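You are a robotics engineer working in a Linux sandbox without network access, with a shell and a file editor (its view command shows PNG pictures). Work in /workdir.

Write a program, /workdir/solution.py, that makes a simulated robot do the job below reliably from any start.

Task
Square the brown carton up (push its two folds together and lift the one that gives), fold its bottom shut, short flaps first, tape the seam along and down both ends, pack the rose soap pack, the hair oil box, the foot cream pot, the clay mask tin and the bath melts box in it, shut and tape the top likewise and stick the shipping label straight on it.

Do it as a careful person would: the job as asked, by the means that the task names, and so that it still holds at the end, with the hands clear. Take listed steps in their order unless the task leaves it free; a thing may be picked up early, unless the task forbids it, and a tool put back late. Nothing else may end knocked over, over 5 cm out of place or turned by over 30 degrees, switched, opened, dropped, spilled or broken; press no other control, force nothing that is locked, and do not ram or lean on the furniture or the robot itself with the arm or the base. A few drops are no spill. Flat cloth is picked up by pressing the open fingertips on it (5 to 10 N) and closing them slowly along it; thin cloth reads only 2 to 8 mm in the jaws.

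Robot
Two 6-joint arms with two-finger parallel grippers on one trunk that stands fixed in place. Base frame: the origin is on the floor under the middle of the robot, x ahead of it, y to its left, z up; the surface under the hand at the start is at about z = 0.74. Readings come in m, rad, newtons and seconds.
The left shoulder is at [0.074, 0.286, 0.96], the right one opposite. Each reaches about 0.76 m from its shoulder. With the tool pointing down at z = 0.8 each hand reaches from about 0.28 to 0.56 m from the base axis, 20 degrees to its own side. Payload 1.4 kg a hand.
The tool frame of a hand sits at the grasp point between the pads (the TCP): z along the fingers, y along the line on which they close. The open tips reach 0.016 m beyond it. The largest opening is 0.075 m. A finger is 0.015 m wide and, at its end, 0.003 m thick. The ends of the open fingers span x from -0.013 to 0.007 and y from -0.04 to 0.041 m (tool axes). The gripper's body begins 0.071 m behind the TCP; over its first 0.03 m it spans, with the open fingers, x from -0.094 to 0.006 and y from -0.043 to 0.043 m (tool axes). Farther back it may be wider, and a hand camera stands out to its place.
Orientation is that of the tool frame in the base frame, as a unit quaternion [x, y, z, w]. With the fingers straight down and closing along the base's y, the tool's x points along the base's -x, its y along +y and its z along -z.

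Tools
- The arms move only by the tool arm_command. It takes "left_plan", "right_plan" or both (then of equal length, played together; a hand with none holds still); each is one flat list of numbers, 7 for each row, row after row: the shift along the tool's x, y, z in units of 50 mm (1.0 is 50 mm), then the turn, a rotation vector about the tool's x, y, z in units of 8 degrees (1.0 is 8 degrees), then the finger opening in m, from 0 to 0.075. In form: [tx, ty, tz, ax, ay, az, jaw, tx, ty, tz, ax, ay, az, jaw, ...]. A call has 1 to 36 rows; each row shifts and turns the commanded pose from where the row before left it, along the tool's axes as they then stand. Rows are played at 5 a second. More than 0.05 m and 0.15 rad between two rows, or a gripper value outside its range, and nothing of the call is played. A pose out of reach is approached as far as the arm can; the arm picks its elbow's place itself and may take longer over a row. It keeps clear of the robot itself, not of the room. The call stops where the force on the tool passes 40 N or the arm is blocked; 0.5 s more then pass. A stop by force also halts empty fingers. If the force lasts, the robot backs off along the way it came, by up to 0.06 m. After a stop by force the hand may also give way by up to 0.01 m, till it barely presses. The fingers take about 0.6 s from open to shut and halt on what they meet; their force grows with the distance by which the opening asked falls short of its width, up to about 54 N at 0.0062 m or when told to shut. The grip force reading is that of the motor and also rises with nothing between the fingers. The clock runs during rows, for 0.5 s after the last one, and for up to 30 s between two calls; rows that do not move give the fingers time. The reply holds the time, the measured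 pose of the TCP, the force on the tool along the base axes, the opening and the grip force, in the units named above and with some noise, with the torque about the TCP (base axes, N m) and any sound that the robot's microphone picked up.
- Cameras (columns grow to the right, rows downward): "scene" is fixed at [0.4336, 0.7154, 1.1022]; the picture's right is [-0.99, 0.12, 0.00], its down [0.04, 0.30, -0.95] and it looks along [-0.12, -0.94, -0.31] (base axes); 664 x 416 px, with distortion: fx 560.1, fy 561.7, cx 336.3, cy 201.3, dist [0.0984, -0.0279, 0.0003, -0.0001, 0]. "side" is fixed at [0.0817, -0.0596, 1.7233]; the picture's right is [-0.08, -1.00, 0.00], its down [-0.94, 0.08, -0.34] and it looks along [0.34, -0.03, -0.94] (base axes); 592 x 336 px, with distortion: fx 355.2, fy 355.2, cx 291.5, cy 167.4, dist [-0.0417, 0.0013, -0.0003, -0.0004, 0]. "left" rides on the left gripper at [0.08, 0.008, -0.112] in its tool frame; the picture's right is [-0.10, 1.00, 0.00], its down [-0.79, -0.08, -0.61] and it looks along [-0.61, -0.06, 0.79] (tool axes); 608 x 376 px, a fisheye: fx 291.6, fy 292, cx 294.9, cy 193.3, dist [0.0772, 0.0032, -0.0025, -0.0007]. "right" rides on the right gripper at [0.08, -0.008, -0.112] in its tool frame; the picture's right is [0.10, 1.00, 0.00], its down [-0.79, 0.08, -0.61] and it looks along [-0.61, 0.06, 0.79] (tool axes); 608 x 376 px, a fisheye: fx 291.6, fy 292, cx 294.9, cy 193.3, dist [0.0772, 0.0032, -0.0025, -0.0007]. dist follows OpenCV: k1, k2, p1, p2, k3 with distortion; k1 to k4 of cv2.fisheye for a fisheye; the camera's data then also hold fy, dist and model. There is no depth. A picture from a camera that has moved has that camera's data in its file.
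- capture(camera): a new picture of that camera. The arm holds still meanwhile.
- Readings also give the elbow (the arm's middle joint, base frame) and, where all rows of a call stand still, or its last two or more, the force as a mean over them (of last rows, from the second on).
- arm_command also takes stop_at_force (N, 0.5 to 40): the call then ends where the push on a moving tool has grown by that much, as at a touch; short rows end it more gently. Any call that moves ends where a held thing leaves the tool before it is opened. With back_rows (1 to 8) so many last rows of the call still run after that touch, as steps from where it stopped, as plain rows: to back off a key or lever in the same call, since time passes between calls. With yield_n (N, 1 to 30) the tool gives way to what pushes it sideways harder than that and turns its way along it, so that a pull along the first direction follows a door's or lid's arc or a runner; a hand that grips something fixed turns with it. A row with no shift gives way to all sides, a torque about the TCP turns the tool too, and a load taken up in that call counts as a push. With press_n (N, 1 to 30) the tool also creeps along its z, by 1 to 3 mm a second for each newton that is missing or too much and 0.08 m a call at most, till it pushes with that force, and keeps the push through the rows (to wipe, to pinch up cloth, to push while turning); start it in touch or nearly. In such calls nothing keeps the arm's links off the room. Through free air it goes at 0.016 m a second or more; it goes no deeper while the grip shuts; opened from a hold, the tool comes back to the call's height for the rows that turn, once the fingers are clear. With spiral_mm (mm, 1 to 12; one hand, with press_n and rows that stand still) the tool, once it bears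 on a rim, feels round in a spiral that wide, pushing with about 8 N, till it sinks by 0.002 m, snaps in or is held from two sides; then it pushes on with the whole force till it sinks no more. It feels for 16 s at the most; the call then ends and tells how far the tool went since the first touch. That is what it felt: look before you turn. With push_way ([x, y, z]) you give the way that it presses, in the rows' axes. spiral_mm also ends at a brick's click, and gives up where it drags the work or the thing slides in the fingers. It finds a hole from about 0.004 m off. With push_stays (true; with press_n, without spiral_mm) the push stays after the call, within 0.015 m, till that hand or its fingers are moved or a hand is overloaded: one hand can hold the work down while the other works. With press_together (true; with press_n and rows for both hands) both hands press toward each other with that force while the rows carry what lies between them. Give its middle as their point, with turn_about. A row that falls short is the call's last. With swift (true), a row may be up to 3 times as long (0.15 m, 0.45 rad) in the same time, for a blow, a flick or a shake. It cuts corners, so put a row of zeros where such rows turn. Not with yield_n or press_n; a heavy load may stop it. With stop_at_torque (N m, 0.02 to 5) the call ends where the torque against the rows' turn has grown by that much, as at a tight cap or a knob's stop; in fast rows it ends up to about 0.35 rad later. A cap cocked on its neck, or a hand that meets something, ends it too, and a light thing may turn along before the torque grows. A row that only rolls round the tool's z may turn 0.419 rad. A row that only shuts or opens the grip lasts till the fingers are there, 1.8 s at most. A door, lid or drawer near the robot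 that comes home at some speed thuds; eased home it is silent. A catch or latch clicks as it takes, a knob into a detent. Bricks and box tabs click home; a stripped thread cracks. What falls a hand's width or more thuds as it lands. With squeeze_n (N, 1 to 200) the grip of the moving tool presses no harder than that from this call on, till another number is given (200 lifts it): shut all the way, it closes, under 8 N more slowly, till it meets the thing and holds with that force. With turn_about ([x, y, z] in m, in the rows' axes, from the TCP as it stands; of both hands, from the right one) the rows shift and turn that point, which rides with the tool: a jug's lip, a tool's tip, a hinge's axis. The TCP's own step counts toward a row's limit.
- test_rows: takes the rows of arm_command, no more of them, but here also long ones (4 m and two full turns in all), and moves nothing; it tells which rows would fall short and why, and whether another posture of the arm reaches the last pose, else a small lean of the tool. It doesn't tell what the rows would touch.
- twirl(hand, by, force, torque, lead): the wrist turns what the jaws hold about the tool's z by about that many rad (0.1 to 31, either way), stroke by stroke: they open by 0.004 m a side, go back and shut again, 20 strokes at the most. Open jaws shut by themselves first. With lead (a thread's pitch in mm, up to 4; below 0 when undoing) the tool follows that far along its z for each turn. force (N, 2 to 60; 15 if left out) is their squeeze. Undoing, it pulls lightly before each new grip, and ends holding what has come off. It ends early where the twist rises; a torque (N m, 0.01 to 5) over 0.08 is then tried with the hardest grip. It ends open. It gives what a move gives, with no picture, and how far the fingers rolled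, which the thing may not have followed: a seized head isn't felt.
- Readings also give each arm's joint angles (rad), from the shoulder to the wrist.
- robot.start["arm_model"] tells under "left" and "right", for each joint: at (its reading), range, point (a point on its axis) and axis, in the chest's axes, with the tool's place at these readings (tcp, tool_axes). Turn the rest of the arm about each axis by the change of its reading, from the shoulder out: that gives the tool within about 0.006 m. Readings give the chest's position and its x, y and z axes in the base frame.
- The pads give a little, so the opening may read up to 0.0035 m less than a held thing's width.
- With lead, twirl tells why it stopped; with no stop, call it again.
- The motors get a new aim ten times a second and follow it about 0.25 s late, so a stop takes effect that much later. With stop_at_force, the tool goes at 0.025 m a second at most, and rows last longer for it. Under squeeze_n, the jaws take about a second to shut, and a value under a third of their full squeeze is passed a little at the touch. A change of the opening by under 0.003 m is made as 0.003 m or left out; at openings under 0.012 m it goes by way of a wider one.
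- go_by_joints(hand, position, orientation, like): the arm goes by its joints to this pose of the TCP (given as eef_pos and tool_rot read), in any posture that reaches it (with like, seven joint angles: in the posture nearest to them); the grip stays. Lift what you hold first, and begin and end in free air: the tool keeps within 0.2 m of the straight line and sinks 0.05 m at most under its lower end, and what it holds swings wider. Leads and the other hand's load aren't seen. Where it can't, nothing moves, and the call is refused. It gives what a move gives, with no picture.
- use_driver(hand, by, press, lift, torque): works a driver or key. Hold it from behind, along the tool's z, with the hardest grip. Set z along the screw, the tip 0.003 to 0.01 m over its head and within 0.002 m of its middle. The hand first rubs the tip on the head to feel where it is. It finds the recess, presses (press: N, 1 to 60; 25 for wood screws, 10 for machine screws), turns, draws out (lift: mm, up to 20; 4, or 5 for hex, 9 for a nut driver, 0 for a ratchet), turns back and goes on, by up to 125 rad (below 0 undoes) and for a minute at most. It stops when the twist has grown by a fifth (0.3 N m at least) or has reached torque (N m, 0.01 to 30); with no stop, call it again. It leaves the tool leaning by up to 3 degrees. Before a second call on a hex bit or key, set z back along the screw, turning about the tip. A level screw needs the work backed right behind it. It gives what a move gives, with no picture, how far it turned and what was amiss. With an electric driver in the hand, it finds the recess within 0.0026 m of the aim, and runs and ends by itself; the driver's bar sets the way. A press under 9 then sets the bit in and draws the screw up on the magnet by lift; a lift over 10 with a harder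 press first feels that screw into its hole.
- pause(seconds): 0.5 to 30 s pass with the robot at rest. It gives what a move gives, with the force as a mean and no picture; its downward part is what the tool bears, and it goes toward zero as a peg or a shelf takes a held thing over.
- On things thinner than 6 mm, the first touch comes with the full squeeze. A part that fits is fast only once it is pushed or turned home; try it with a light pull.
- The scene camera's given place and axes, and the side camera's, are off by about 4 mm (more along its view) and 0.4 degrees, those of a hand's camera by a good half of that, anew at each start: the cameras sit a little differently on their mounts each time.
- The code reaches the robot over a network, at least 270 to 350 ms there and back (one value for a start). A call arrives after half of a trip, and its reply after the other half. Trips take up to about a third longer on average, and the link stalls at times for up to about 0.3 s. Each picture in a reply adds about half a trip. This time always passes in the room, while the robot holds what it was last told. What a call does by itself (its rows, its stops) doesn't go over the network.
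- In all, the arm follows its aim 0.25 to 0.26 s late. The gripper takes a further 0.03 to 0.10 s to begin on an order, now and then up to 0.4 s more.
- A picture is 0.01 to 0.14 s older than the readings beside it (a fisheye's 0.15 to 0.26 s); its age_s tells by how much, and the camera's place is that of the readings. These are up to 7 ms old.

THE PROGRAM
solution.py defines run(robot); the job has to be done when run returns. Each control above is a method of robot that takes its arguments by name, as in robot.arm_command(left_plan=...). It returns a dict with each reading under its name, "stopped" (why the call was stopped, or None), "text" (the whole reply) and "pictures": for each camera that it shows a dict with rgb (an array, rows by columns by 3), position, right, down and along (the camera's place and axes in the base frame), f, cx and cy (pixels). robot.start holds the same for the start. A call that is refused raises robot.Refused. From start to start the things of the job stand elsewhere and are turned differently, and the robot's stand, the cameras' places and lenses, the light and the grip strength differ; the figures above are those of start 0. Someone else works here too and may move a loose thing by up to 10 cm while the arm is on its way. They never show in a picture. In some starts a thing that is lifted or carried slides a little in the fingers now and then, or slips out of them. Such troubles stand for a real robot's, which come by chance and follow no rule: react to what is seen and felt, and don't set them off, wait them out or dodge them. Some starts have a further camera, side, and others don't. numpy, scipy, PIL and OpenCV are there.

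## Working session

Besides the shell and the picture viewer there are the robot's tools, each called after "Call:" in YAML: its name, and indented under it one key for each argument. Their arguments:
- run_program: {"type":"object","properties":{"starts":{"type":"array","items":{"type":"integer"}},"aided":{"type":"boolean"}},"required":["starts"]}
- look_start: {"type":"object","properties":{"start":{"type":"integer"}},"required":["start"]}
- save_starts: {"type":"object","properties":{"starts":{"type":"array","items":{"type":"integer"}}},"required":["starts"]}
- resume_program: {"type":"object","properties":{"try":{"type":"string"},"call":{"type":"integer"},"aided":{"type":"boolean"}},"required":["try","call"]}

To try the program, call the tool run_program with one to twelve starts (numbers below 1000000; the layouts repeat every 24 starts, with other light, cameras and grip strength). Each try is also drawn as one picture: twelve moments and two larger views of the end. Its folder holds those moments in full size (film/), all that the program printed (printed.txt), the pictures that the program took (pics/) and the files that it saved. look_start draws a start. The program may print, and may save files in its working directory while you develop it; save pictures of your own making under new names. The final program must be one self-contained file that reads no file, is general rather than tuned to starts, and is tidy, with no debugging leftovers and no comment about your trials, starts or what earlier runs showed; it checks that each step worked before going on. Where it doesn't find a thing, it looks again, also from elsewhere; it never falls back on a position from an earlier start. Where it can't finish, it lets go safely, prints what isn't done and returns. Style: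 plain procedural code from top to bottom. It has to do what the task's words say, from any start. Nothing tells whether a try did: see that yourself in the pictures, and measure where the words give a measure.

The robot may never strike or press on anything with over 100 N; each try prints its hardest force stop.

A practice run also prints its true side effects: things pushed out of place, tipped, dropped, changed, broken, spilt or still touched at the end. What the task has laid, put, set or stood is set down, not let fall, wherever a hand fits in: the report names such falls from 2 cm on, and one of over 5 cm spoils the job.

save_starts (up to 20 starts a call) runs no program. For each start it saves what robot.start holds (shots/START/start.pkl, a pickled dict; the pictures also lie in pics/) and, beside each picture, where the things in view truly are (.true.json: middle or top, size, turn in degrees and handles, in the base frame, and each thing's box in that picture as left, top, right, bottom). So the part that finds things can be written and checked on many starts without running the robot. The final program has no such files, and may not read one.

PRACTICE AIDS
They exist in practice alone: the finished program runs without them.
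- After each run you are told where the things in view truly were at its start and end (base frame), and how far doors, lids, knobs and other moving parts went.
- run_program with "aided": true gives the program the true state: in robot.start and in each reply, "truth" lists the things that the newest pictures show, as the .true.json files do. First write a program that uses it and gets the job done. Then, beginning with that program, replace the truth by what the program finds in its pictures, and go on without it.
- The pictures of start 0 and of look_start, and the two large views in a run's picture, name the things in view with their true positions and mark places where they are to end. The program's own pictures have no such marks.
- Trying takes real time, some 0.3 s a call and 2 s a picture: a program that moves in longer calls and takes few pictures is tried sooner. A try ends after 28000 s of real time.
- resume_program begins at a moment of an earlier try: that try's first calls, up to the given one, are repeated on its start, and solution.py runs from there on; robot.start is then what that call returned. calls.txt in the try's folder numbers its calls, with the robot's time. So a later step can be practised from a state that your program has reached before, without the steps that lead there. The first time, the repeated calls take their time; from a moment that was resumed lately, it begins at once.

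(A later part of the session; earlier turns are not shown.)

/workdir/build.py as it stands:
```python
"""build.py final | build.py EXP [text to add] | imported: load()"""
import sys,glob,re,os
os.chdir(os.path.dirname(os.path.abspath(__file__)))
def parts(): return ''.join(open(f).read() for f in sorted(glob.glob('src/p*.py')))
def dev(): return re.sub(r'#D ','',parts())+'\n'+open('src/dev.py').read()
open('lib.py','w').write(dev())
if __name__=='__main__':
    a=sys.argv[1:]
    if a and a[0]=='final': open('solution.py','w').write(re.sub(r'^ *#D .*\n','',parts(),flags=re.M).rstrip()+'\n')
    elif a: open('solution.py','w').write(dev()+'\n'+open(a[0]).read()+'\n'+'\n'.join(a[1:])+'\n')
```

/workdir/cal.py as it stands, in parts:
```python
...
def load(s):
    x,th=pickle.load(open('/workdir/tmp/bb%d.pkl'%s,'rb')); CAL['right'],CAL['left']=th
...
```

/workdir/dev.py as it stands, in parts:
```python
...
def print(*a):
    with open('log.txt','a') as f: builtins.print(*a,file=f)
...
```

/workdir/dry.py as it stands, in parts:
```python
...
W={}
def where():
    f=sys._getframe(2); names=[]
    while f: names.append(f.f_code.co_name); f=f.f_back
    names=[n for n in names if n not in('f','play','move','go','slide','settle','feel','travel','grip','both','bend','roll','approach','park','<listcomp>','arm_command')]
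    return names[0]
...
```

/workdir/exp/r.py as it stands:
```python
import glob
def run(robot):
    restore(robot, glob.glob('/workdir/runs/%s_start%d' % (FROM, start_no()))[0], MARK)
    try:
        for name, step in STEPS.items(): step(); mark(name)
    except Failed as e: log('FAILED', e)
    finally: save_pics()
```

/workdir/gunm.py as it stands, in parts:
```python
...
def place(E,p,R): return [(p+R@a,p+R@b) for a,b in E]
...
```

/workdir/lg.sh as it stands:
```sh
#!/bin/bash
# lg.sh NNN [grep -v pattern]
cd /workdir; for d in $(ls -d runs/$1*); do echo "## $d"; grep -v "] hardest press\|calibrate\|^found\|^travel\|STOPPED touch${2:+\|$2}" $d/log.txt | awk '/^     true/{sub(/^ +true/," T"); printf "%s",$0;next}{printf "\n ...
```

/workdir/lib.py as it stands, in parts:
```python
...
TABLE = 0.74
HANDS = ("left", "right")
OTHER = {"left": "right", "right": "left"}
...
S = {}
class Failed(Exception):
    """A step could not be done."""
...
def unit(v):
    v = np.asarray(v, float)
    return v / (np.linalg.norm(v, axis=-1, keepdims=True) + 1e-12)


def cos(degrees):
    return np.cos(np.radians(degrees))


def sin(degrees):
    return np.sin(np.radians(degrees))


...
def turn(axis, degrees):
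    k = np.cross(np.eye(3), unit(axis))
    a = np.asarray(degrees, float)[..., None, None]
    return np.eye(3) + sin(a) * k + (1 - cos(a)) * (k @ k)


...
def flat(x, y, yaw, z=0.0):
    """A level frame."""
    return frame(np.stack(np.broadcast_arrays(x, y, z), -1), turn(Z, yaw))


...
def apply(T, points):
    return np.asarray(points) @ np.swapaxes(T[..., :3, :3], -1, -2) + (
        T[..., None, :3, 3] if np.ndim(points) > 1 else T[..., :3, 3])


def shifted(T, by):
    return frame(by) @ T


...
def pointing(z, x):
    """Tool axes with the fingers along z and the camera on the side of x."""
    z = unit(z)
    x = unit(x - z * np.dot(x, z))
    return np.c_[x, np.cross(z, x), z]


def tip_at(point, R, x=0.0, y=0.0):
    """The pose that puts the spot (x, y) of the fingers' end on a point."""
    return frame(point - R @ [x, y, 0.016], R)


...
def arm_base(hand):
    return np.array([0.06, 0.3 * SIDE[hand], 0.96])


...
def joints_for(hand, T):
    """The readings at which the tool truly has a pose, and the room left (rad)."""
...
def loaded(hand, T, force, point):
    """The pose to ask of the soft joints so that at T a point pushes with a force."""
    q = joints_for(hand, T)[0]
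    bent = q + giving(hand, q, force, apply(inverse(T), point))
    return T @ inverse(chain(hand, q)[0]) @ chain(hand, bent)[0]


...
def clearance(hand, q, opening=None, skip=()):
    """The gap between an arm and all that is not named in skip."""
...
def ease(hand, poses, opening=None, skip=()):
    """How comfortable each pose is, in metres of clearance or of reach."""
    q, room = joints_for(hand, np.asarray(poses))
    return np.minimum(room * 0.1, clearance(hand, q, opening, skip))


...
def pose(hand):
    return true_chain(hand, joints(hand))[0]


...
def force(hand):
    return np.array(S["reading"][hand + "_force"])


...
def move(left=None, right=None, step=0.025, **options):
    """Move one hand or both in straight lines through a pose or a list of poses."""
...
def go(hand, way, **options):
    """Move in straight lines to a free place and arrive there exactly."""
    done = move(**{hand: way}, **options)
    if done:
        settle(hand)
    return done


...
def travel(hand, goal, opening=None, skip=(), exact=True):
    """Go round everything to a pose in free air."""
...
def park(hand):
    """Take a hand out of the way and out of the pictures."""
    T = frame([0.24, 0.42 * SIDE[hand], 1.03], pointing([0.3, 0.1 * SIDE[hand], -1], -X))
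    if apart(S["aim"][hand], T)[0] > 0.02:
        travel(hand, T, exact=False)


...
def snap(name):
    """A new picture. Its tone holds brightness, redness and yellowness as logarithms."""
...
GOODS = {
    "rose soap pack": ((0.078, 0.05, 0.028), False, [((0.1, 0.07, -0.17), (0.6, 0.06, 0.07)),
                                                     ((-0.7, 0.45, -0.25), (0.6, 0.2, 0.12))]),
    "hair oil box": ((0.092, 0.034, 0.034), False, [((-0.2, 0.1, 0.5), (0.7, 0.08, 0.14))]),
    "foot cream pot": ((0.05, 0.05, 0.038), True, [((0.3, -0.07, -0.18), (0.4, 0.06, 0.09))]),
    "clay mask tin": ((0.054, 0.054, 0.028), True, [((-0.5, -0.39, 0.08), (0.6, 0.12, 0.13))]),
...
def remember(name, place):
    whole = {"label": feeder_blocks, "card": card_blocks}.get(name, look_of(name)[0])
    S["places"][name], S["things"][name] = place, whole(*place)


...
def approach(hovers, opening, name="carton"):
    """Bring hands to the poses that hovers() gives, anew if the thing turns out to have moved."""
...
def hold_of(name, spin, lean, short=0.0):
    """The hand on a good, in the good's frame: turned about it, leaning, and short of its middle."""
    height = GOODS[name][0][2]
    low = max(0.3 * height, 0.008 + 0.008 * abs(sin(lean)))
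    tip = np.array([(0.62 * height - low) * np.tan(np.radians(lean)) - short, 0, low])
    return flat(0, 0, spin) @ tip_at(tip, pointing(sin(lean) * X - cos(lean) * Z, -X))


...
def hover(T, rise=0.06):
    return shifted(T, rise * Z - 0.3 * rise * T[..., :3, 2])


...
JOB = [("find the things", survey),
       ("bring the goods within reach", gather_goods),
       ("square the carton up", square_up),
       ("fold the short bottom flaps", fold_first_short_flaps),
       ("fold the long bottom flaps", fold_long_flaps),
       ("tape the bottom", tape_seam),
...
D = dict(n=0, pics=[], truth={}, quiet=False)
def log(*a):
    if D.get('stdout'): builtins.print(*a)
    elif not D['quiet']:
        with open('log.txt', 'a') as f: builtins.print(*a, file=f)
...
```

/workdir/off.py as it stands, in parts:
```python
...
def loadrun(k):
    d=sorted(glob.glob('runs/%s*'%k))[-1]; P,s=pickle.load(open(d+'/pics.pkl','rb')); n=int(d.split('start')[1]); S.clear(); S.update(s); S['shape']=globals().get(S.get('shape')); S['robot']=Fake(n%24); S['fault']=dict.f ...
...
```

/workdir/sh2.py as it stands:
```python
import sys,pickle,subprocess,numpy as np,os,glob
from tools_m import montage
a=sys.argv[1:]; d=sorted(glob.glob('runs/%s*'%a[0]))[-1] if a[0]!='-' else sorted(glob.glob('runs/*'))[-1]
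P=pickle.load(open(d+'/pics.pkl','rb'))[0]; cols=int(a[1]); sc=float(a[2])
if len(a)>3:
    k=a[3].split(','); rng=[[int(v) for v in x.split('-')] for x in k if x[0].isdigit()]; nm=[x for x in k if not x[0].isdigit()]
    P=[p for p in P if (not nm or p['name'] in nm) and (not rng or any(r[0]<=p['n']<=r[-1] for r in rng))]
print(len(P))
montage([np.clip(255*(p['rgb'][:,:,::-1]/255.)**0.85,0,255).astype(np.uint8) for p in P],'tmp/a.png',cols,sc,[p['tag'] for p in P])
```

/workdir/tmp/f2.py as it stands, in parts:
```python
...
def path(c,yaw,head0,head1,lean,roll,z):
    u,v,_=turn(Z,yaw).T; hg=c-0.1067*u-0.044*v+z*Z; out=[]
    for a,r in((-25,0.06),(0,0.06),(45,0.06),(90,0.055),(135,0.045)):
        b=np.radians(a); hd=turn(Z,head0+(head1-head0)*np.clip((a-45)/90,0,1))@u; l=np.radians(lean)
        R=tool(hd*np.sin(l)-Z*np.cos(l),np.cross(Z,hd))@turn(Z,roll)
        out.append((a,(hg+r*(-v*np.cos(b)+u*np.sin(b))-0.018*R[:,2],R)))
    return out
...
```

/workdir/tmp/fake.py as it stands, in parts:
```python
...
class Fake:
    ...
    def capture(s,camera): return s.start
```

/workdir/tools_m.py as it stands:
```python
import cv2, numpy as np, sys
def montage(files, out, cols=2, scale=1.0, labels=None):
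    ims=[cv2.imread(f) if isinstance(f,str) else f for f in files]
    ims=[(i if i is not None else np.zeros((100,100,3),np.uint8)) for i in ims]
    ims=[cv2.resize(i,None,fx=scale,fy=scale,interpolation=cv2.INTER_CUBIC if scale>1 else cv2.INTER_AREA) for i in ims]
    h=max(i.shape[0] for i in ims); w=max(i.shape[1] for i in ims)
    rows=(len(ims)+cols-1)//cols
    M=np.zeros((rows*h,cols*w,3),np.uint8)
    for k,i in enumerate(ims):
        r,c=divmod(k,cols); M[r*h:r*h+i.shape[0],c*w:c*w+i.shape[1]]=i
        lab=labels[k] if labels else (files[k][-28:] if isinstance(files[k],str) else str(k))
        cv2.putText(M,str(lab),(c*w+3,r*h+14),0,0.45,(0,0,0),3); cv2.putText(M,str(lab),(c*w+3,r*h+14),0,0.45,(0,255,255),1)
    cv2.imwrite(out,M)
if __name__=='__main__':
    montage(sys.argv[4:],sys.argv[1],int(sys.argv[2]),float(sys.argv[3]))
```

View /workdir/tmp/a.png

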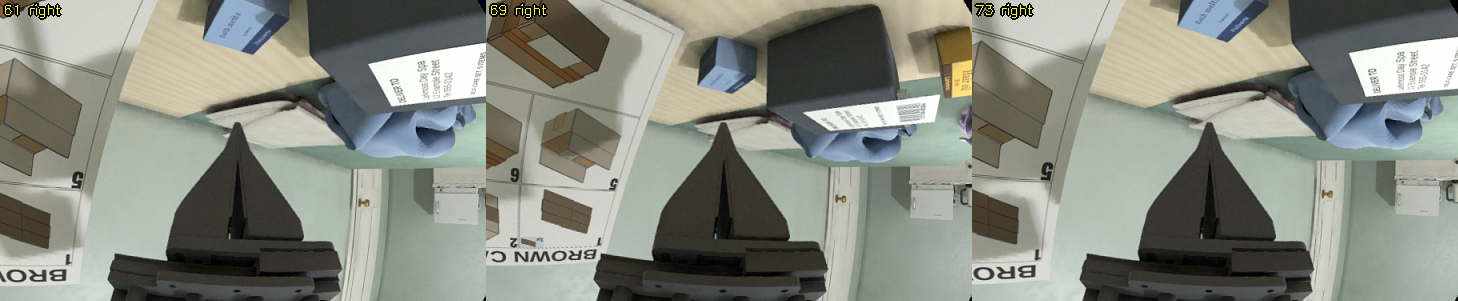

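```bash
cd /workdir; cat tmp/dry.txt | cut -c1-420; sed -n 70,90p dry.py; cat > tmp/t7.py <<'E'
import sys; sys.path.insert(0,'/workdir')
from off import *
P,n=loadrun('086_start4'); name='bath melts box'
print(S['places'])
remember(name,np.array([0.675,-0.049,22.]))
for hand in HANDS:
  for short in (0,0.012,0.02):
    for lean in (40,47,53,58):
        H=hold_of(name,0,lean,short); T=flat(*S['places'][name],TABLE)@H
        q,room=joints_for(hand,np.array([T,hover(T)]))
        print(hand,short,lean,'room',room.round(2),'clear',clearance(hand,q,0.066,(name,'table','arm')).round(3),'cam %.3f'%(apply(T,[0.085,0,-0.119])[2]-0.022-TABLE))
E
python3 tmp/t7.py
```

```text
0 t=949  | crack_open l:cream-5; lean_over l:cream-2; stand_up lframe-7; crease_short_flaps arms13; fold_spread_flaps arms7; fold_long_flaps lframe-7; lay_tape rframe-1; lay_label arms24
1 t=1040  | crease_short_flaps arms12; grip_gun rspare8; let_gun_go rroom-3; take_good lspare11; fold_spread_flaps arms6; lay_label arms23
2 t=1009  | crack_open l:oil-13 l:cream-8; lean_over l:oil-11 l:cream-11; crease_short_flaps arms17; tip_over lframe-8; stand_up arms-18 lframe-5 lspare0; spread_long_flaps lspare1; let_flap_go lspare10; take_good rspare9; pack_good rspare11; fold_spread_flaps arms23; lay_label arms23
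3 t=964  | lean_over r:gun1; crease_short_flaps arms16; take_good rspare8; pack_good rspare10; fold_spread_flaps arms10; lay_tape arms23; lay_label arms25
4 t=978  | lean_over l:mask1; crease_short_flaps arms17; tip_over lframe-8; stand_up arms1 lframe-5; fold_spread_flaps arms20; press_down lframe-4; fold_long_flaps arms22 lframe-20; lay_tape rframe0; lay_label arms23
5 t=935  | crack_open l:mask-2; lean_over l:mask-4; crease_short_flaps arms17; stand_up arms6 lspare6; take_good l:label-1; fold_spread_flaps arms11; lay_label arms24
6 t=983  | crease_short_flaps arms17; grip_gun rspare8; let_gun_go rroom-3; take_good rspare8; pack_good rspare10; fold_spread_flaps arms14; lay_tape lspare11; lay_label arms24
7 t=994  | crack_open r:gun-18 l:cream-4; lean_over r:gun-11 l:cream0; crease_short_flaps arms14; stand_up arms-1; fold_spread_flaps arms8; lay_label arms24
8 t=959  | take_good lspare8 rspare7; crack_open r:gun-2; lean_over l:mask0; crease_short_flaps arms13; pack_good rspare10; fold_spread_flaps arms8; lay_tape arms23; lay_label arms25
9 t=970  | drag_good l:label2; lean_over l:mask-1; crease_short_flaps arms16; take_good l:label-3 rspare8; fold_spread_flaps arms11; lay_label arms24
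10 t=973  | drag_good rspare9; crack_open l:mask1; lean_over l:mask1; crease_short_flaps arms13; lay_good rspare9; take_good rspare7; pack_good rspare8; fold_spread_flaps arms7; fold_long_flaps lframe-6; lay_tape rframe-1; lay_label arms24
11 t=974  | crack_open rspare0 l:cream-5; lean_over rspare1 l:cream-3; crease_short_flaps arms17; take_good rspare9; pack_good rspare11; fold_spread_flaps arms12; lay_label arms24
12 t=933  | lean_over r:gun-1; crease_short_flaps arms13; take_good rspare9; pack_good rspare10; fold_spread_flaps arms7; lay_tape arms24; lay_label arms24
13 t=1003  | crack_open l:cream1; lean_over l:cream-1; stand_up lframe-11 arms20; crease_short_flaps arms14; take_good rspare3; fold_spread_flaps arms8; lay_tape l:label-20; lay_label arms24
14 t=973  | crease_short_flaps arms13; take_good rspare9; fold_spread_flaps arms7; lay_tape lspare2; lay_label arms24
15 t=952  | drag_good rframe-5; stand_up lframe-11 arms18; crease_short_flaps arms17; fold_spread_flaps arms11; press_down lframe-2; fold_long_flaps lframe-12; lay_tape rframe0; lay_label arms23
16 t=985  | crease_short_flaps arms13; take_good rspare6; pack_good rspare11; fold_spread_flaps arms8; lay_tape arms23; lay_label arms24
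17 t=1029  | lean_over rframe-2; stand_up lframe-14 arms-1; crease_short_flaps arms17; fold_spread_flaps arms10; lay_tape l:label-7; lay_label arms24
18 t=924  | crease_short_flaps arms17; stand_up arms1 lspare6; fold_spread_flaps arms10; lay_label arms23
19 t=977  | crack_open l:melts-1; lean_over l:melts0; crease_short_flaps arms25; grip_gun rspare10; stand_up arms-32 lspare0; spread_long_flaps lspare0; let_flap_go lspare4; take_good rspare8; pack_good rspare10; fold_spread_flaps arms23; lay_label arms23
20 t=1001  | crack_open r:gun-14; lean_over rspare7 r:gun-7; crease_short_flaps arms16; take_good rspare4; pack_good rspare5; fold_spread_flaps arms10; lay_tape arms24
21 t=960  | crack_open l:mask0; crease_short_flaps arms17; let_gun_go rroom-3; take_good rspare8; fold_spread_flaps arms13; lay_tape rframe-1; lay_label arms25
22 t=1060  | lay_good rspare11; drag_good l:melts0; lean_over rspare8; crease_short_flaps arms17; lay_tape lspare8; stand_up arms-3 lspare0; spread_long_flaps lspare0; fold_spread_flaps arms13; lay_label arms23; shift_gun rspare6; let_gun_go rspare6; clear_hands rspare11
23 t=376 FAILED at open its top: a place is out of reach of the left arm [open_for_packing stand_up move] | crack_open l:mask-7; lean_over l:mask-5; stand_up lspare0 arms-25
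    by={}
    for key,v in W.items():
        if isinstance(key,tuple): by.setdefault(key[0],[]).append('%s%d'%(key[1],round(v*1000)))
    return '%d t=%d %s | '%(n,S['reading']['t'],out)+'; '.join('%s %s'%(k,' '.join(v)) for k,v in by.items())
if __name__=='__main__':
    with mp.Pool(2) as p:
        for line in p.imap(one,[int(a) for a in sys.argv[1:]] or range(24)): print(line,flush=True)
{'carton': array([  0.425,  -0.257, -89.922]), 'card': array([ 0.674, -0.317,  0.133]), 'gun': array([ 0.606, -0.648, 10.871]), 'label': array([0.54 , 0.015, 0.028]), 'rose soap pack': array([  0.321,   0.071, 160.987]), 'hair oil box': array([ 0.449,  0.06 , 95.811]), 'foot cream pot': array([ 0.307, -0.035,  0.   ]), 'clay mask tin': array([ 0.439, -0.1  ,  0.   ]), 'bath melts box': array([  0.672,  -0.049, 203.936])}
left 0 40 room [-1.08 -1.1 ] clear [-0.046 -0.007] cam 0.040
left 0 47 room [-0.92 -0.92] clear [-0.046 -0.005] cam 0.022
left 0 53 room [-0.79 -0.77] clear [-0.047 -0.002] cam 0.006
left 0 58 room [-0.69 -0.65] clear [-0.045  0.   ] cam -0.008
left 0.012 40 room [-1.02 -1.04] clear [-0.046 -0.007] cam 0.040
left 0.012 47 room [-0.86 -0.86] clear [-0.046 -0.004] cam 0.022
left 0.012 53 room [-0.74 -0.72] clear [-0.047 -0.002] cam 0.006
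left 0.012 58 room [-0.64 -0.6 ] clear [-0.047  0.001] cam -0.008
left 0.02 40 room [-0.98 -1.  ] clear [-0.043 -0.007] cam 0.040
left 0.02 47 room [-0.83 -0.83] clear [-0.046 -0.004] cam 0.022
left 0.02 53 room [-0.7  -0.68] clear [-0.047 -0.002] cam 0.006
left 0.02 58 room [-0.61 -0.57] clear [-0.047 -0.   ] cam -0.008
right 0 40 room [-0.06 -0.03] clear [-0.017  0.026] cam 0.040
right 0 47 room [0.19 0.26] clear [-0.021  0.024] cam 0.022
right 0 53 room [0.38 0.49] clear [-0.024  0.021] cam 0.006
right 0 58 room [0.51 0.66] clear [-0.026  0.018] cam -0.008
right 0.012 40 room [0.06 0.09] clear [-0.022  0.019] cam 0.040
right 0.012 47 room [0.31 0.38] clear [-0.026  0.017] cam 0.022
right 0.012 53 room [0.5  0.61] clear [-0.03   0.015] cam 0.006
right 0.012 58 room [0.63 0.78] clear [-0.029  0.013] cam -0.008
right 0.02 40 room [0.14 0.17] clear [-0.025  0.014] cam 0.040
right 0.02 47 room [0.39 0.46] clear [-0.028  0.012] cam 0.022
right 0.02 53 room [0.58 0.69] clear [-0.027  0.011] cam 0.006
right 0.02 58 room [0.71 0.86] clear [-0.026  0.01 ] cam -0.008
```

```bash
cd /workdir; grep -B2 -A2 "dragged" runs/*/log.txt | grep -v "travel\|choose" | cut -c6-170 | tail -50; cat > tmp/drags.py <<'E'
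import sys; sys.path.insert(0,'/workdir')
import dry; from dry import *
def DRY():
    def stop(*a): raise Failed('x')
    if not hasattr(lib,'drag0'):
        lib.drag0=lib.drag_good
        def drag_good(name,hand,hold,place):
            T=flat(*S['places'][name],TABLE)@hold; print(W['n'],'k',where(),name,hand,S['places'][name],'->',place[:2],'r %.3f'%np.linalg.norm((S['places'][name]-arm_base(hand))[:2]),'z',T[:3,2].round(2),'x',T[:3,0].round(2),flush=True); lib.drag0(name,hand,hold,place)
        lib.drag_good=drag_good
lib.DRY=DRY
del JOB[13:]
with mp.Pool(2) as p:
    for line in p.imap(one,range(24)): pass
E
OMP_NUM_THREADS=1 python3 tmp/drags.py
```

```text
073_start6/log.txt-   seen foot cream pot [ 0.399 -0.015  0.   ] 0.44 err 0 0 yaw 7.0
073_start6/log.txt-   seen foot cream pot [ 0.399 -0.015  0.   ] 0.45 err 0 0 yaw 7.0
073_start6/log.txt:[494] dragged t=876 | l 309 76 764 F 1 -1 -3 w0.0 | r 240 -421 1033 F 0 -1 1 w41.8
073_start6/log.txt-   [495] heard: thud
073_start6/log.txt-   seen foot cream pot [ 0.372  0.007 -0.   ] 0.12 err 74 -909 yaw 4.0

082_start4/log.txt-   seen bath melts box [ 0.674 -0.05  20.023] 0.65 err -1 -1 yaw -2.0
082_start4/log.txt:[65] dragged t=197 | l 240 421 1029 F 0 -1 0 w75.1 | r 608 -116 784 F 5 3 6 w0.0
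082_start4/log.txt-   seen bath melts box [ 0.619 -0.107 20.463] 0.75 err 1 -2 yaw -0.5
082_start4/log.txt-== 1 at call 69 t=199 bring the goods within reach

085_start4/log.txt-   seen bath melts box [ 0.674 -0.05  22.987] 0.73 err -1 -1 yaw 1.0
085_start4/log.txt:[65] dragged t=193 | l 240 422 1028 F 0 0 1 w75.1 | r 578 -130 760 F 5 2 -3 w0.0
085_start4/log.txt-   seen bath melts box [ 0.67  -0.057 28.818] 0.25 err -5 -8 yaw 6.8
085_start4/log.txt-   seen bath melts box [  0.676  -0.049 202.444] 0.72 err 1 0 yaw 0.4

085_start4/log.txt-   seen bath melts box [  0.673  -0.048 203.582] 0.75 err -2 1 yaw 1.6
085_start4/log.txt:[77] dragged t=210 | l 240 422 1028 F -1 0 0 w75.1 | r 581 -127 759 F 5 1 -2 w0.0
085_start4/log.txt-   seen bath melts box [  0.647  -0.07  118.969] 0.20 err -28 -21 yaw 7.0
085_start4/log.txt-   seen bath melts box [ 0.677 -0.049 22.589] 0.73 err 2 0 yaw 0.6

085_start4/log.txt-   seen bath melts box [ 0.673 -0.048 23.711] 0.68 err -2 1 yaw 1.7
085_start4/log.txt:[89] dragged t=227 | l 240 422 1028 F 0 0 0 w75.1 | r 577 -126 758 F 4 2 -2 w0.0
085_start4/log.txt-   seen bath melts box [  0.648  -0.07  120.664] 0.20 err -27 -21 yaw 8.7
085_start4/log.txt-   seen bath melts box [ 0.676 -0.048 22.387] 0.75 err 1 1 yaw 0.4

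086_start4/log.txt-   seen bath melts box [ 0.673 -0.05  21.88 ] 0.69 err -2 -1 yaw -0.1
086_start4/log.txt:[65] dragged t=191 | l 241 421 1029 F 1 0 0 w75.1 | r 579 -130 761 F 5 2 -2 w0.0
086_start4/log.txt-   seen bath melts box [ 0.667 -0.059 29.364] 0.22 err -8 -10 yaw 7.4
086_start4/log.txt-   seen bath melts box [ 0.676 -0.049 22.581] 0.72 err 1 0 yaw 0.6
1 k gather_goods bath melts box right [   0.726   -0.135 -122.   ] -> [ 0.671 -0.158] r 0.686 z [ 0.71 -0.02 -0.71] x [-0.32  0.88 -0.35]
4 k gather_goods bath melts box right [   0.675   -0.049 -158.   ] -> [ 0.675 -0.109] r 0.664 z [ 0.4   0.75 -0.53] x [-0.25 -0.47 -0.85]
9 k gather_goods hair oil box left [  0.634   0.006 -27.   ] -> [ 0.634 -0.029] r 0.645 z [ 0.7  -0.09 -0.71] x [-0.7   0.09 -0.71]
10 k gather_goods bath melts box right [  0.594  -0.121 -72.   ] -> [ 0.581 -0.153] r 0.563 z [ 0.41 -0.09 -0.91] x [-0.89  0.19 -0.42]
10 k gather_goods bath melts box right [  0.581  -0.153 -72.   ] -> [ 0.581 -0.188] r 0.541 z [ 0.36 -0.22 -0.91] x [-0.77  0.48 -0.42]
13 k pack_good bath melts box right [   0.582   -0.062 -176.   ] -> [ 0.595 -0.03 ] r 0.574 z [ 0.39  0.17 -0.91] x [-0.77  0.61 -0.21]
15 k gather_goods foot cream pot right [  0.195   0.026 -91.   ] -> [ 0.237 -0.016] r 0.353 z [-0.27  0.33 -0.91] x [-0.39 -0.9  -0.21]
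22 k gather_goods hair oil box left [ 0.48   0.063 90.   ] -> [0.503 0.118] r 0.482 z [ 0.45 -0.54 -0.71] x [ 0.44  0.83 -0.35]
```

```bash
cd /workdir; python3 - <<'E'
import json,glob,numpy as np
for r in ('082','085','086'):
    for f in sorted(glob.glob('runs/%s_start4/pics/0[67]*_right.json'%r))[:2]:
        j=json.load(open(f)); print(f[5:], np.round(j['position'],3), np.round(j['along'],2), np.round(j['right'],2))
E
grep "gather" runs/082_start4/log.txt; cat src/p9b_stand.py src/p9e_turn.py
```

```text
082_start4/pics/061_right.json [ 0.3   -0.01   1.004] [ 0.03 -0.78 -0.63] [-0.13 -0.63  0.77]
082_start4/pics/064_right.json [ 0.25  -0.245  1.034] [ 0.79  0.28 -0.55] [-0.4   0.91 -0.12]
085_start4/pics/061_right.json [ 0.301 -0.009  1.004] [ 0.02 -0.78 -0.63] [-0.13 -0.63  0.77]
085_start4/pics/064_right.json [ 0.25  -0.245  1.033] [ 0.79  0.28 -0.54] [-0.41  0.91 -0.12]
086_start4/pics/061_right.json [ 0.3   -0.009  1.004] [ 0.03 -0.78 -0.63] [-0.14 -0.63  0.77]
086_start4/pics/064_right.json [ 0.25  -0.246  1.033] [ 0.79  0.28 -0.55] [-0.41  0.91 -0.12]
gather bath melts box 0.016 drag_good ('right', array([ 0.61 , -0.113, 21.184]))
# ------------------------------------------------------- standing the carton up

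def flap_grip(hinge, yaw, rise, slant=35, s=-0.04, reach=0.053, back=0.0):
    """The left hand, from the left, on a long flap that rises by some degrees from pointing at the robot."""
    u, v, _ = turn(Z, yaw).T
    along = sin(rise) * Z - cos(rise) * v
    z = cos(slant) * u - sin(slant) * along
    return frame(hinge + s * u + reach * along - back * z, pointing(z, -along))


def work_place(best_x, elbow_room=0.0):
    """A free place for the standing carton, near to where both hands reach it best."""
    places = grid(np.arange(0.33, 0.5, 0.01), np.arange(-0.3, -0.08, 0.01), [-66, -62, -58, -54, -50])
    floor = grid(np.linspace(-0.11, 0.11, 9), np.linspace(-0.08, 0.08, 7), [TABLE + 0.02], [0])
    balls = put(flat(*places.T), floor)
    crowding = np.maximum(0.025 - block_gap(balls, all_but("carton")), 0)
    overhang = np.maximum(S["edge"] - balls[..., 0].min(1) - 0.02, 0)
    cramped = np.maximum(-0.04 - apply(inverse(flat(*places.T)), arm_base("left"))[:, 1], 0)
    cost = (((places - [best_x, -0.17, -58]) / [0.04, 0.08, 8]) ** 2).sum(1)
    cost += (crowding / 0.008) ** 2 + (overhang / 0.008) ** 2 + (cramped / 0.02) ** 2
    goods = [b for name in GOODS for b in S["things"].get(name, [])]
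    cost += (np.maximum(elbow_room - block_gap(balls, goods), 0) / 0.025) ** 2
    return places[np.argmin(cost)]


def stand_up(x, y, yaw):
    """Take the lying carton by its upper flap, let it hang from that and set it down."""
    how = {}

    def grip_at(slant, drop=0.0, back=0.0):
        shear = S["places"]["carton"][3]
        hinge = at(0.15 * cos(shear), -HALF_HEIGHT, 0.005 + 0.15 * sin(shear) - drop)
        return flap_grip(hinge, S["places"]["carton"][2], 25, slant, back=back)

    def hovers():
        how["slant"] = choose("left", lambda slant: [grip_at(slant, 0.022, 0.1), grip_at(slant)],
                              [(35,), (42,), (28,)], 0.05, ("carton", "arm"))[0][0]
        return {"left": grip_at(how["slant"], 0.022, 0.1)}

    park("right")
    approach(hovers, 0.05)
    slant = how["slant"]
    go("left", grip_at(slant, 0.022))
    S["jaw"]["left"] = 0.012
    move(left=grip_at(slant), step=0.006)
    grip("left", 0.0)
    #D show("pinch"); tru()
    first, shear = S["places"]["carton"][2:]
    start = at(0.15 * cos(shear), -HALF_HEIGHT, 0.005 + 0.15 * sin(shear))
    end = apply(flat(x, y, yaw, TABLE), [0.075 * cos(shear), HALF_WIDTH + BOARD / 2, hinge_height()])

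    def lift(part):
        high = (1 - part) * at(0.15 * cos(shear), 0, hinge_height() + 0.074) + part * (end + 0.074 * Z)
        return [flap_grip(start + (high - start) * k + 0.02 * sin(180 * k) * Z,
                          first + (yaw - first) * part * k, 25 + 85 * k, slant)
                for k in np.linspace(0.125, 1, 8)]

    part = next((part for part in (0, 0.35, 0.7)
                 if joints_for("left", np.array(lift(part)))[1].min() > 0.08), 1)
    move(left=lift(part), step=0.02)
    #D log("part", part); show("hanging"); tru()
    move(left=flap_grip(end + 0.06 * Z, yaw, 110, slant), step=0.02)
    move(left=[flap_grip(end + 0.03 * Z, yaw, 103, slant), flap_grip(end + 0.01 * Z, yaw, 95, slant),
               flap_grip(end, yaw, 90, slant)], step=0.012)
    #D show("down"); tru()
    expect(standing, x, y, yaw, shear, 0, 0, 0, 0)
    see_carton("left")


def let_flap_go():
    grip("left", 0.03)
    slide("left", -0.08 * S["aim"]["left"][:3, 2])


# ------------------------------------------------------- turning the carton over

def on_end_wall(hand, angle, gap=0.0, rise=0.0, push=0):
    """Fingertips on an end wall of the carton that has tipped away by an angle."""
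    u = axes()[0]
    depth = (HALF_HEIGHT + FLAP) * cos(angle) + (HALF_WIDTH + BOARD + 0.02) * sin(angle)
    point = at(-SIDE[hand] * (HALF_LENGTH + BOARD + gap), angle / 90 * 0.04 - 0.02, depth + rise)
    if hand == "left":
        return touch(hand, point, turn(u, 38 - angle) @ from_left(55), (-0.008, 0), push * u)
    return reaching(hand, point, leaning(36, 25), push=-push * u)


def tip_over():
    """Hold the carton between its end walls and lay it on its far wall."""
    def both(*steps, **options):
        return move(*[[on_end_wall(hand, *step) for step in steps] for hand in HANDS], **options)

    if S["shape"] is lying:
        return
    approach(lambda: {hand: on_end_wall(hand, 0, 0.035, 0.04) for hand in HANDS}, 0.0)
    S["jaw"]["left"] = 0.05
    both((0, 0.025), (0, 0.008))
    settle(*HANDS)
    both((0, 0, 0, 3), (0, 0, 0, 11), step=0.005)
    both(*[(angle, 0, 0.022, 11) for angle in range(0, 46, 15)], step=0.012)
    both(*[(angle, 0, 0.022, 11) for angle in range(60, 91, 15)], step=0.012)
    both((90, 0, -0.003, 11), (90, 0, -0.003, 2), step=0.005)
    #D show("down"); tru()
    both((90, 0.03), (90, 0.045, 0.07))
    S["lower"] = (90, 90, 90, 90)
    expect(lying, *at(0, 0.02, 0)[:2], S["places"]["carton"][2], 90)
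    see_carton(*HANDS)
```

```bash
cd /workdir; cat > tmp/x1.py <<'E'
def box(tag):
    S['robot'].capture(camera='side' if 'side' in S['robot'].start['pictures'] else 'scene'); S['robot'].capture(camera='right'); t=D['truth'].get('bath melts box',{})
    log('   ',tag,'tip',np.round(1000*apply(pose('right'),0.016*Z)),'F',np.round(force('right')),t.get('centre'),t.get('yaw'))
def drag_good(name, hand, hold, place):
    way = place - S["places"][name]
    hold = shifted(hold, turn(Z, -place[2]) @ unit(way) * -0.22 * GOODS[name][0][1])
    park(OTHER[hand])
    approach(lambda: {hand: hover(flat(*S["places"][name], TABLE) @ hold)}, 0.0, name)
    T = flat(*S["places"][name], TABLE) @ hold
    log(T.round(2))
    go(hand, shifted(T, 0.006 * Z)); box('above'); snap('right')
    tip = apply(T, 0.016 * Z)
    for n in (0.1,2,4,8):
        move(**{hand: loaded(hand, T, -n * Z, tip)}, step=0.008); box('press %g'%n)
    snap('right')
    for k in (0.15,0.3,0.5):
        move(**{hand: loaded(hand, shifted(T, k*way), 3 * unit(way) - 8 * Z, tip + k*way)}, step=0.008); box('drag'); snap('right')
    raise Failed('end')
E
python3 build.py exp/r.py "FROM='086';MARK='0';STEPS=dict(a=gather_goods)" "$(cat tmp/x1.py)"
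```

```text
(no output)
```

Call:
resume_program:
  try: "086_start4"
  call: 57
  aided: true

```text
start 4: the program ran to its end; ended at 196 s after 35 calls; force stops 0; side effects: none; picture: runs/087_start4/film.png
truly, at the start (base frame, m): brown carton middle [0.425, -0.255, 0.742], turned -90.0 degrees; rose soap pack middle [0.322, 0.071, 0.754], turned 162.0 degrees; brown carton inside top [0.383, -0.255, 0.818], turned -90.0 degrees; hair oil box middle [0.45, 0.06, 0.757], turned 96.0 degrees; foot cream pot middle [0.307, -0.035, 0.759], turned 71.0 degrees; clay mask tin middle [0.439, -0.099, 0.754], turned 64.0 degrees; bath melts box middle [0.675, -0.049, 0.758], turned -158.0 degrees; shipping label middle [0.54, 0.015, 0.815], turned -90.0 degrees; brown carton left bottom flap middle [0.343, -0.225, 0.748], turned to 0.0 degrees (shut 90.0, open 0.0); brown carton front bottom flap middle [0.339, -0.255, 0.742], turned to 0.0 degrees (shut 90.0, open 0.0); purple face cloth middle [0.352, 0.284, 0.768], its own corners [[0.375, 0.397, 0.743], [0.411, 0.28, 0.745], [0.318, 0.17, 0.743], [0.416, 0.302, 0.786]], 21% lying open; brown carton left wall middle [0.425, -0.225, 0.748], turned to 2.0 degrees (shut 90.0, open 0.0); brown carton back bottom flap middle [0.339, -0.405, 0.751], turned to 0.0 degrees (shut 90.0, open 0.0); brown carton right bottom flap middle [0.343, -0.435, 0.744], turned to -0.0 degrees (shut 90.0, open 0.0); brown carton back wall middle [0.425, -0.405, 0.751], turned to 178.0 degrees (shut 90.0, open 0.0); brown carton left top flap middle [0.507, -0.225, 0.748], turned to 0.0 degrees (shut 90.0, open 0.0)
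truly, at the end (base frame, m): brown carton middle [0.425, -0.255, 0.742], turned -90.0 degrees; rose soap pack middle [0.322, 0.071, 0.754], turned 162.0 degrees; brown carton inside top [0.383, -0.255, 0.818], turned -90.0 degrees; hair oil box middle [0.45, 0.06, 0.757], turned 96.0 degrees; foot cream pot middle [0.307, -0.035, 0.759], turned 71.0 degrees; clay mask tin middle [0.439, -0.099, 0.754], turned 64.0 degrees; bath melts box middle [0.676, -0.048, 0.758], turned -158.0 degrees; shipping label middle [0.54, 0.015, 0.815], turned -90.0 degrees; label feeder middle [0.566, 0.015, 0.777], turned -90.0 degrees; brown carton left top flap middle [0.507, -0.225, 0.748], turned to 0.0 degrees (shut 90.0, open 0.0); brown carton front top flap middle [0.511, -0.255, 0.742], turned to 0.0 degrees (shut 90.0, open 0.0); brown carton left wall middle [0.425, -0.225, 0.748], turned to 2.0 degrees (shut 90.0, open 0.0); leaflet middle [0.769, -0.32, 0.873], turned -90.0 degrees; brown carton left bottom flap middle [0.343, -0.225, 0.748], turned to 0.0 degrees (shut 90.0, open 0.0); purple face cloth middle [0.352, 0.284, 0.768], its own corners [[0.375, 0.397, 0.743], [0.411, 0.28, 0.745], [0.318, 0.17, 0.743], [0.416, 0.302, 0.786]], 21% lying open; brown carton front bottom flap middle [0.339, -0.255, 0.742], turned to 0.0 degrees (shut 90.0, open 0.0)
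truly, parts that move: brown carton left bottom flap turns from 90 (shut) to 0 (open) degrees: 0 at the start, 0 to 0 on the way, 0 at the end; brown carton front bottom flap turns from 90 (shut) to 0 (open) degrees: 0 at the start, 0 to 0 on the way, 0 at the end; brown carton left wall turns from 90 (shut) to 0 (open) degrees: 2 at the start, 2 to 2 on the way, 2 at the end; brown carton back bottom flap turns from 90 (shut) to 0 (open) degrees: 0 at the start, 0 to 0 on the way, 0 at the end; brown carton right bottom flap turns from 90 (shut) to 0 (open) degrees: -0 at the start, -0 to -0 on the way, -0 at the end; brown carton back wall turns from 90 (shut) to 0 (open) degrees: 178 at the start, 178 to 178 on the way, 178 at the end; brown carton left top flap turns from 90 (shut) to 0 (open) degrees: 0 at the start, 0 to 0 on the way, 0 at the end; brown carton front top flap turns from 90 (shut) to 0 (open) degrees: 0 at the start, 0 to 0 on the way, 0 at the end
```

```bash
cd /workdir; ./lg.sh 087; python3 sh2.py 087 3 0.7 right
```

```text
## runs/087_start4

gather bath melts box 0.015 drag_good ('right', array([ 0.61 , -0.113, 20.926]))
 seen bath melts box [ 0.674 -0.05 22.065] 0.67 err -1 -1 yaw 0.1
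[[-0.52 -0.67 0.52 0.67]
 [-0.47 0.74 0.47 -0.05]
 [-0.71 0. -0.71 0.79]
 [ 0. 0. 0. 1. ]]
 above tip [681. -42. 782.] F [ 7. 2. -0.] [0.675, -0.049, 0.758] -158.0
 press 0.1 tip [684. -41. 783.] F [-7. -2. 1.] [0.676, -0.048, 0.758] -158.0
 press 2 tip [684. -41. 780.] F [3. 1. 2.] [0.676, -0.048, 0.758] -158.0
 press 4 tip [682. -42. 779.] F [4. 2. 5.] [0.676, -0.048, 0.758] -158.0
 press 8 tip [682. -42. 777.] F [-6. -2. 8.] [0.676, -0.048, 0.758] -158.0
 drag tip [670. -55. 776.] F [-3. -1. 10.] [0.676, -0.048, 0.758] -158.0
 drag tip [661. -65. 775.] F [ 4. 1. 11.] [0.676, -0.048, 0.758] -158.0
 drag tip [618. -89. 745.] F [ 7. 3. -1.] [0.676, -0.048, 0.758] -158.0
FAILED end

6
```

```bash
cd /workdir; ls runs/082_start4 | head -20; grep -A22 "^def drag_good" runs/082_start4/*.py | cut -c1-150 | head -40; python3 sh2.py 082_start4 2 0.8 right,58-70
```

```text
calls.txt
film
film.png
log.txt
mark_0.pkl
mark_1.pkl
pics
pics.pkl
printed.txt
solution.py
def drag_good(name, hand, hold, place):
    way = place - S["places"][name]
    hold = shifted(hold, turn(Z, -place[2]) @ unit(way) * -0.22 * GOODS[name][0][1])
    park(OTHER[hand])
    approach(lambda: {hand: hover(flat(*S["places"][name], TABLE) @ hold)}, 0.0, name)
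    T = flat(*S["places"][name], TABLE) @ hold
    go(hand, shifted(T, 0.006 * Z))
    tip = apply(T, 0.016 * Z)
    move(**{hand: [loaded(hand, T, -8 * Z, tip),
                   loaded(hand, shifted(T, way), 3 * unit(way) - 8 * Z, tip + way)]}, step=0.008)
    show("dragged")
    move(**{hand: [shifted(T, way + 0.01 * Z), hover(shifted(T, way))]})
    remember(name, S["places"][name] + way)
    see_thing(name, hand)


def gather_goods():
    """Bring the goods that the standing carton would cut off to better places."""
    for name in sorted(GOODS, key=lambda name: -S["places"][name][0]):
        for _ in range(3):
            score, step, how = plan_gathering(name)
            step and log("gather", name, "%.3f" % score, step.__name__, how and (how[0], how[2]))
            if not how or score < 0:
2
```

View /workdir/tmp/a.png

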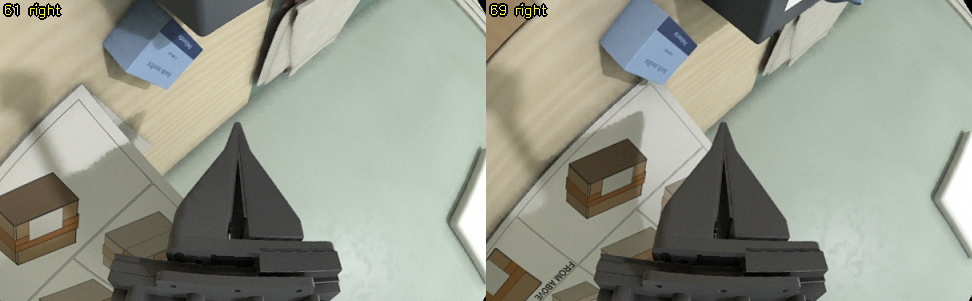

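```bash
cd /workdir; cat > tmp/x1.py <<'E'
def test():
    name='bath melts box'; hand='right'
    def where(name):
        S['robot'].capture(camera='side' if 'side' in S['robot'].start['pictures'] else 'scene'); S['robot'].capture(camera='right'); return np.array(D['seen'][name]['centre'])
    name='clay mask tin'; sign=-1
    for lean in (12,28,45,58):
        for roll in (0,30,60,90,-60):
            c=where(name); top=TABLE+GOODS[name][0][2]; out=unit((c-arm_base(hand))*[1,1,0]); out=turn(Z,-10)@out
            R=pointing(sin(lean)*out-cos(lean)*Z,-out)@turn(Z,roll); tip=np.r_[c[:2],top+0.005]; T=tip_at(tip,R)
            if ease(hand,[T],0,(name,'table'))[0]<0.002 or apply(T,[0.085,0,-0.119])[2]<TABLE+0.03: log(lean,roll,'skip'); continue
            way=sign*0.018*out; sign=-sign
            travel(hand,hover(T,0.04),0.0,skip=(name,),exact=False); go(hand,shifted(T,0.004*Z))
            move(**{hand: [loaded(hand, T, -8 * Z, tip), loaded(hand, shifted(T, way), 3 * unit(way) - 8 * Z, tip + way)]}, step=0.008)
            f=force(hand); t=apply(pose(hand),0.016*Z)
            move(**{hand: [shifted(T, way + 0.01 * Z), hover(shifted(T, way),0.04)]})
            log(lean,roll,'sign',-sign,'moved',np.round(1000*(where(name)-c)@out),'tip',np.round(1000*(t-tip)@out),'F',np.round(f))
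E
python3 build.py exp/r.py "FROM='086';MARK='0';STEPS=dict(a=lambda:test())" "$(cat tmp/x1.py)"
```

```text
(no output)
```

Call:
resume_program:
  try: "086_start4"
  call: 57
  aided: true

```text
start 4: the program ran to its end; ended at 413 s after 199 calls; force stops 0; side effects: none; picture: runs/088_start4/film.png
truly, at the start (base frame, m): brown carton middle [0.425, -0.255, 0.742], turned -90.0 degrees; rose soap pack middle [0.322, 0.071, 0.754], turned 162.0 degrees; brown carton inside top [0.383, -0.255, 0.818], turned -90.0 degrees; hair oil box middle [0.45, 0.06, 0.757], turned 96.0 degrees; foot cream pot middle [0.307, -0.035, 0.759], turned 71.0 degrees; clay mask tin middle [0.439, -0.099, 0.754], turned 64.0 degrees; bath melts box middle [0.675, -0.049, 0.758], turned -158.0 degrees; shipping label middle [0.54, 0.015, 0.815], turned -90.0 degrees; brown carton left bottom flap middle [0.343, -0.225, 0.748], turned to 0.0 degrees (shut 90.0, open 0.0); brown carton front bottom flap middle [0.339, -0.255, 0.742], turned to 0.0 degrees (shut 90.0, open 0.0); purple face cloth middle [0.352, 0.284, 0.768], its own corners [[0.375, 0.397, 0.743], [0.411, 0.28, 0.745], [0.318, 0.17, 0.743], [0.416, 0.302, 0.786]], 21% lying open; brown carton left wall middle [0.425, -0.225, 0.748], turned to 2.0 degrees (shut 90.0, open 0.0); brown carton back bottom flap middle [0.339, -0.405, 0.751], turned to 0.0 degrees (shut 90.0, open 0.0); brown carton right bottom flap middle [0.343, -0.435, 0.744], turned to -0.0 degrees (shut 90.0, open 0.0); brown carton back wall middle [0.425, -0.405, 0.751], turned to 178.0 degrees (shut 90.0, open 0.0); brown carton left top flap middle [0.507, -0.225, 0.748], turned to 0.0 degrees (shut 90.0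, open 0.0)
truly, at the end (base frame, m): brown carton middle [0.425, -0.255, 0.742], turned -90.0 degrees; rose soap pack middle [0.322, 0.071, 0.754], turned 162.0 degrees; brown carton inside top [0.383, -0.255, 0.818], turned -90.0 degrees; hair oil box middle [0.45, 0.06, 0.757], turned 96.0 degrees; foot cream pot middle [0.307, -0.035, 0.759], turned 71.0 degrees; clay mask tin middle [0.504, -0.079, 0.754], turned 63.0 degrees; bath melts box middle [0.675, -0.049, 0.758], turned -158.0 degrees; shipping label middle [0.54, 0.015, 0.815], turned -90.0 degrees; label feeder middle [0.566, 0.015, 0.777], turned -90.0 degrees; brown carton left top flap middle [0.507, -0.225, 0.748], turned to 0.0 degrees (shut 90.0, open 0.0); brown carton left wall middle [0.425, -0.225, 0.748], turned to 2.0 degrees (shut 90.0, open 0.0); brown carton front top flap middle [0.511, -0.255, 0.742], turned to 0.0 degrees (shut 90.0, open 0.0); brown carton left bottom flap middle [0.343, -0.225, 0.748], turned to 0.0 degrees (shut 90.0, open 0.0); brown carton front bottom flap middle [0.339, -0.255, 0.742], turned to 0.0 degrees (shut 90.0, open 0.0); purple face cloth middle [0.352, 0.284, 0.768], its own corners [[0.375, 0.397, 0.743], [0.411, 0.28, 0.745], [0.318, 0.17, 0.743], [0.416, 0.302, 0.786]], 21% lying open; brown carton back top flap middle [0.511, -0.405, 0.751], turned to 0.0 degrees (shut 90.0, open 0.0)
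truly, parts that move: brown carton left bottom flap turns from 90 (shut) to 0 (open) degrees: 0 at the start, 0 to 0 on the way, 0 at the end; brown carton front bottom flap turns from 90 (shut) to 0 (open) degrees: 0 at the start, 0 to 0 on the way, 0 at the end; brown carton left wall turns from 90 (shut) to 0 (open) degrees: 2 at the start, 2 to 2 on the way, 2 at the end; brown carton back bottom flap turns from 90 (shut) to 0 (open) degrees: 0 at the start, 0 to 0 on the way, 0 at the end; brown carton right bottom flap turns from 90 (shut) to 0 (open) degrees: -0 at the start, -0 to -0 on the way, -0 at the end; brown carton back wall turns from 90 (shut) to 0 (open) degrees: 178 at the start, 178 to 178 on the way, 178 at the end; brown carton left top flap turns from 90 (shut) to 0 (open) degrees: 0 at the start, 0 to 0 on the way, 0 at the end; brown carton right wall turns from 90 (shut) to 0 (open) degrees: 2 at the start, 2 to 2 on the way, 2 at the end
```

```bash
cd /workdir; ./lg.sh 088
```

```text
## runs/088_start4

12 0 sign -1 moved -18.0 tip -20.0 F [4. 1. 9.]
12 30 sign 1 moved 25.0 tip 20.0 F [-5. -1. 4.]
12 60 sign -1 moved -17.0 tip -20.0 F [5. 2. 7.]
12 90 sign 1 moved 22.0 tip 18.0 F [-4. -2. 2.]
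12 -60 sign -1 moved -18.0 tip -20.0 F [5. 2. 8.]
28 0 sign 1 moved 21.0 tip 17.0 F [-3. -2. 8.]
28 30 sign -1 moved -19.0 tip -18.0 F [5. 2. 9.]
28 60 sign 1 moved 23.0 tip 18.0 F [-4. -2. 5.]
28 90 sign -1 moved -18.0 tip -21.0 F [ 3. -0. 5.]
28 -60 sign 1 moved 20.0 tip 16.0 F [-4. -2. 4.]
45 0 sign -1 moved -0.0 tip -21.0 F [ 2. 1. 10.]
45 30 sign 1 moved 22.0 tip 17.0 F [-4. -2. 8.]
45 60 sign -1 moved -2.0 tip -21.0 F [ 3. -0. 7.]
45 90 sign 1 moved 21.0 tip 13.0 F [-4. -1. 6.]
45 -60 sign -1 moved -4.0 tip -20.0 F [2. 1. 8.]
58 0 sign 1 moved 1.0 tip 18.0 F [-3. -1. 6.]
58 30 sign -1 moved 0.0 tip -20.0 F [2. 0. 7.]
58 60 sign 1 moved 9.0 tip 16.0 F [-4. -0. 6.]
58 90 sign -1 moved -10.0 tip -24.0 F [ 3. -0. 5.]
58 -60 sign 1 moved 9.0 tip 14.0 F [-5. -2. 8.]
== a1 at call 256 t=412 
```

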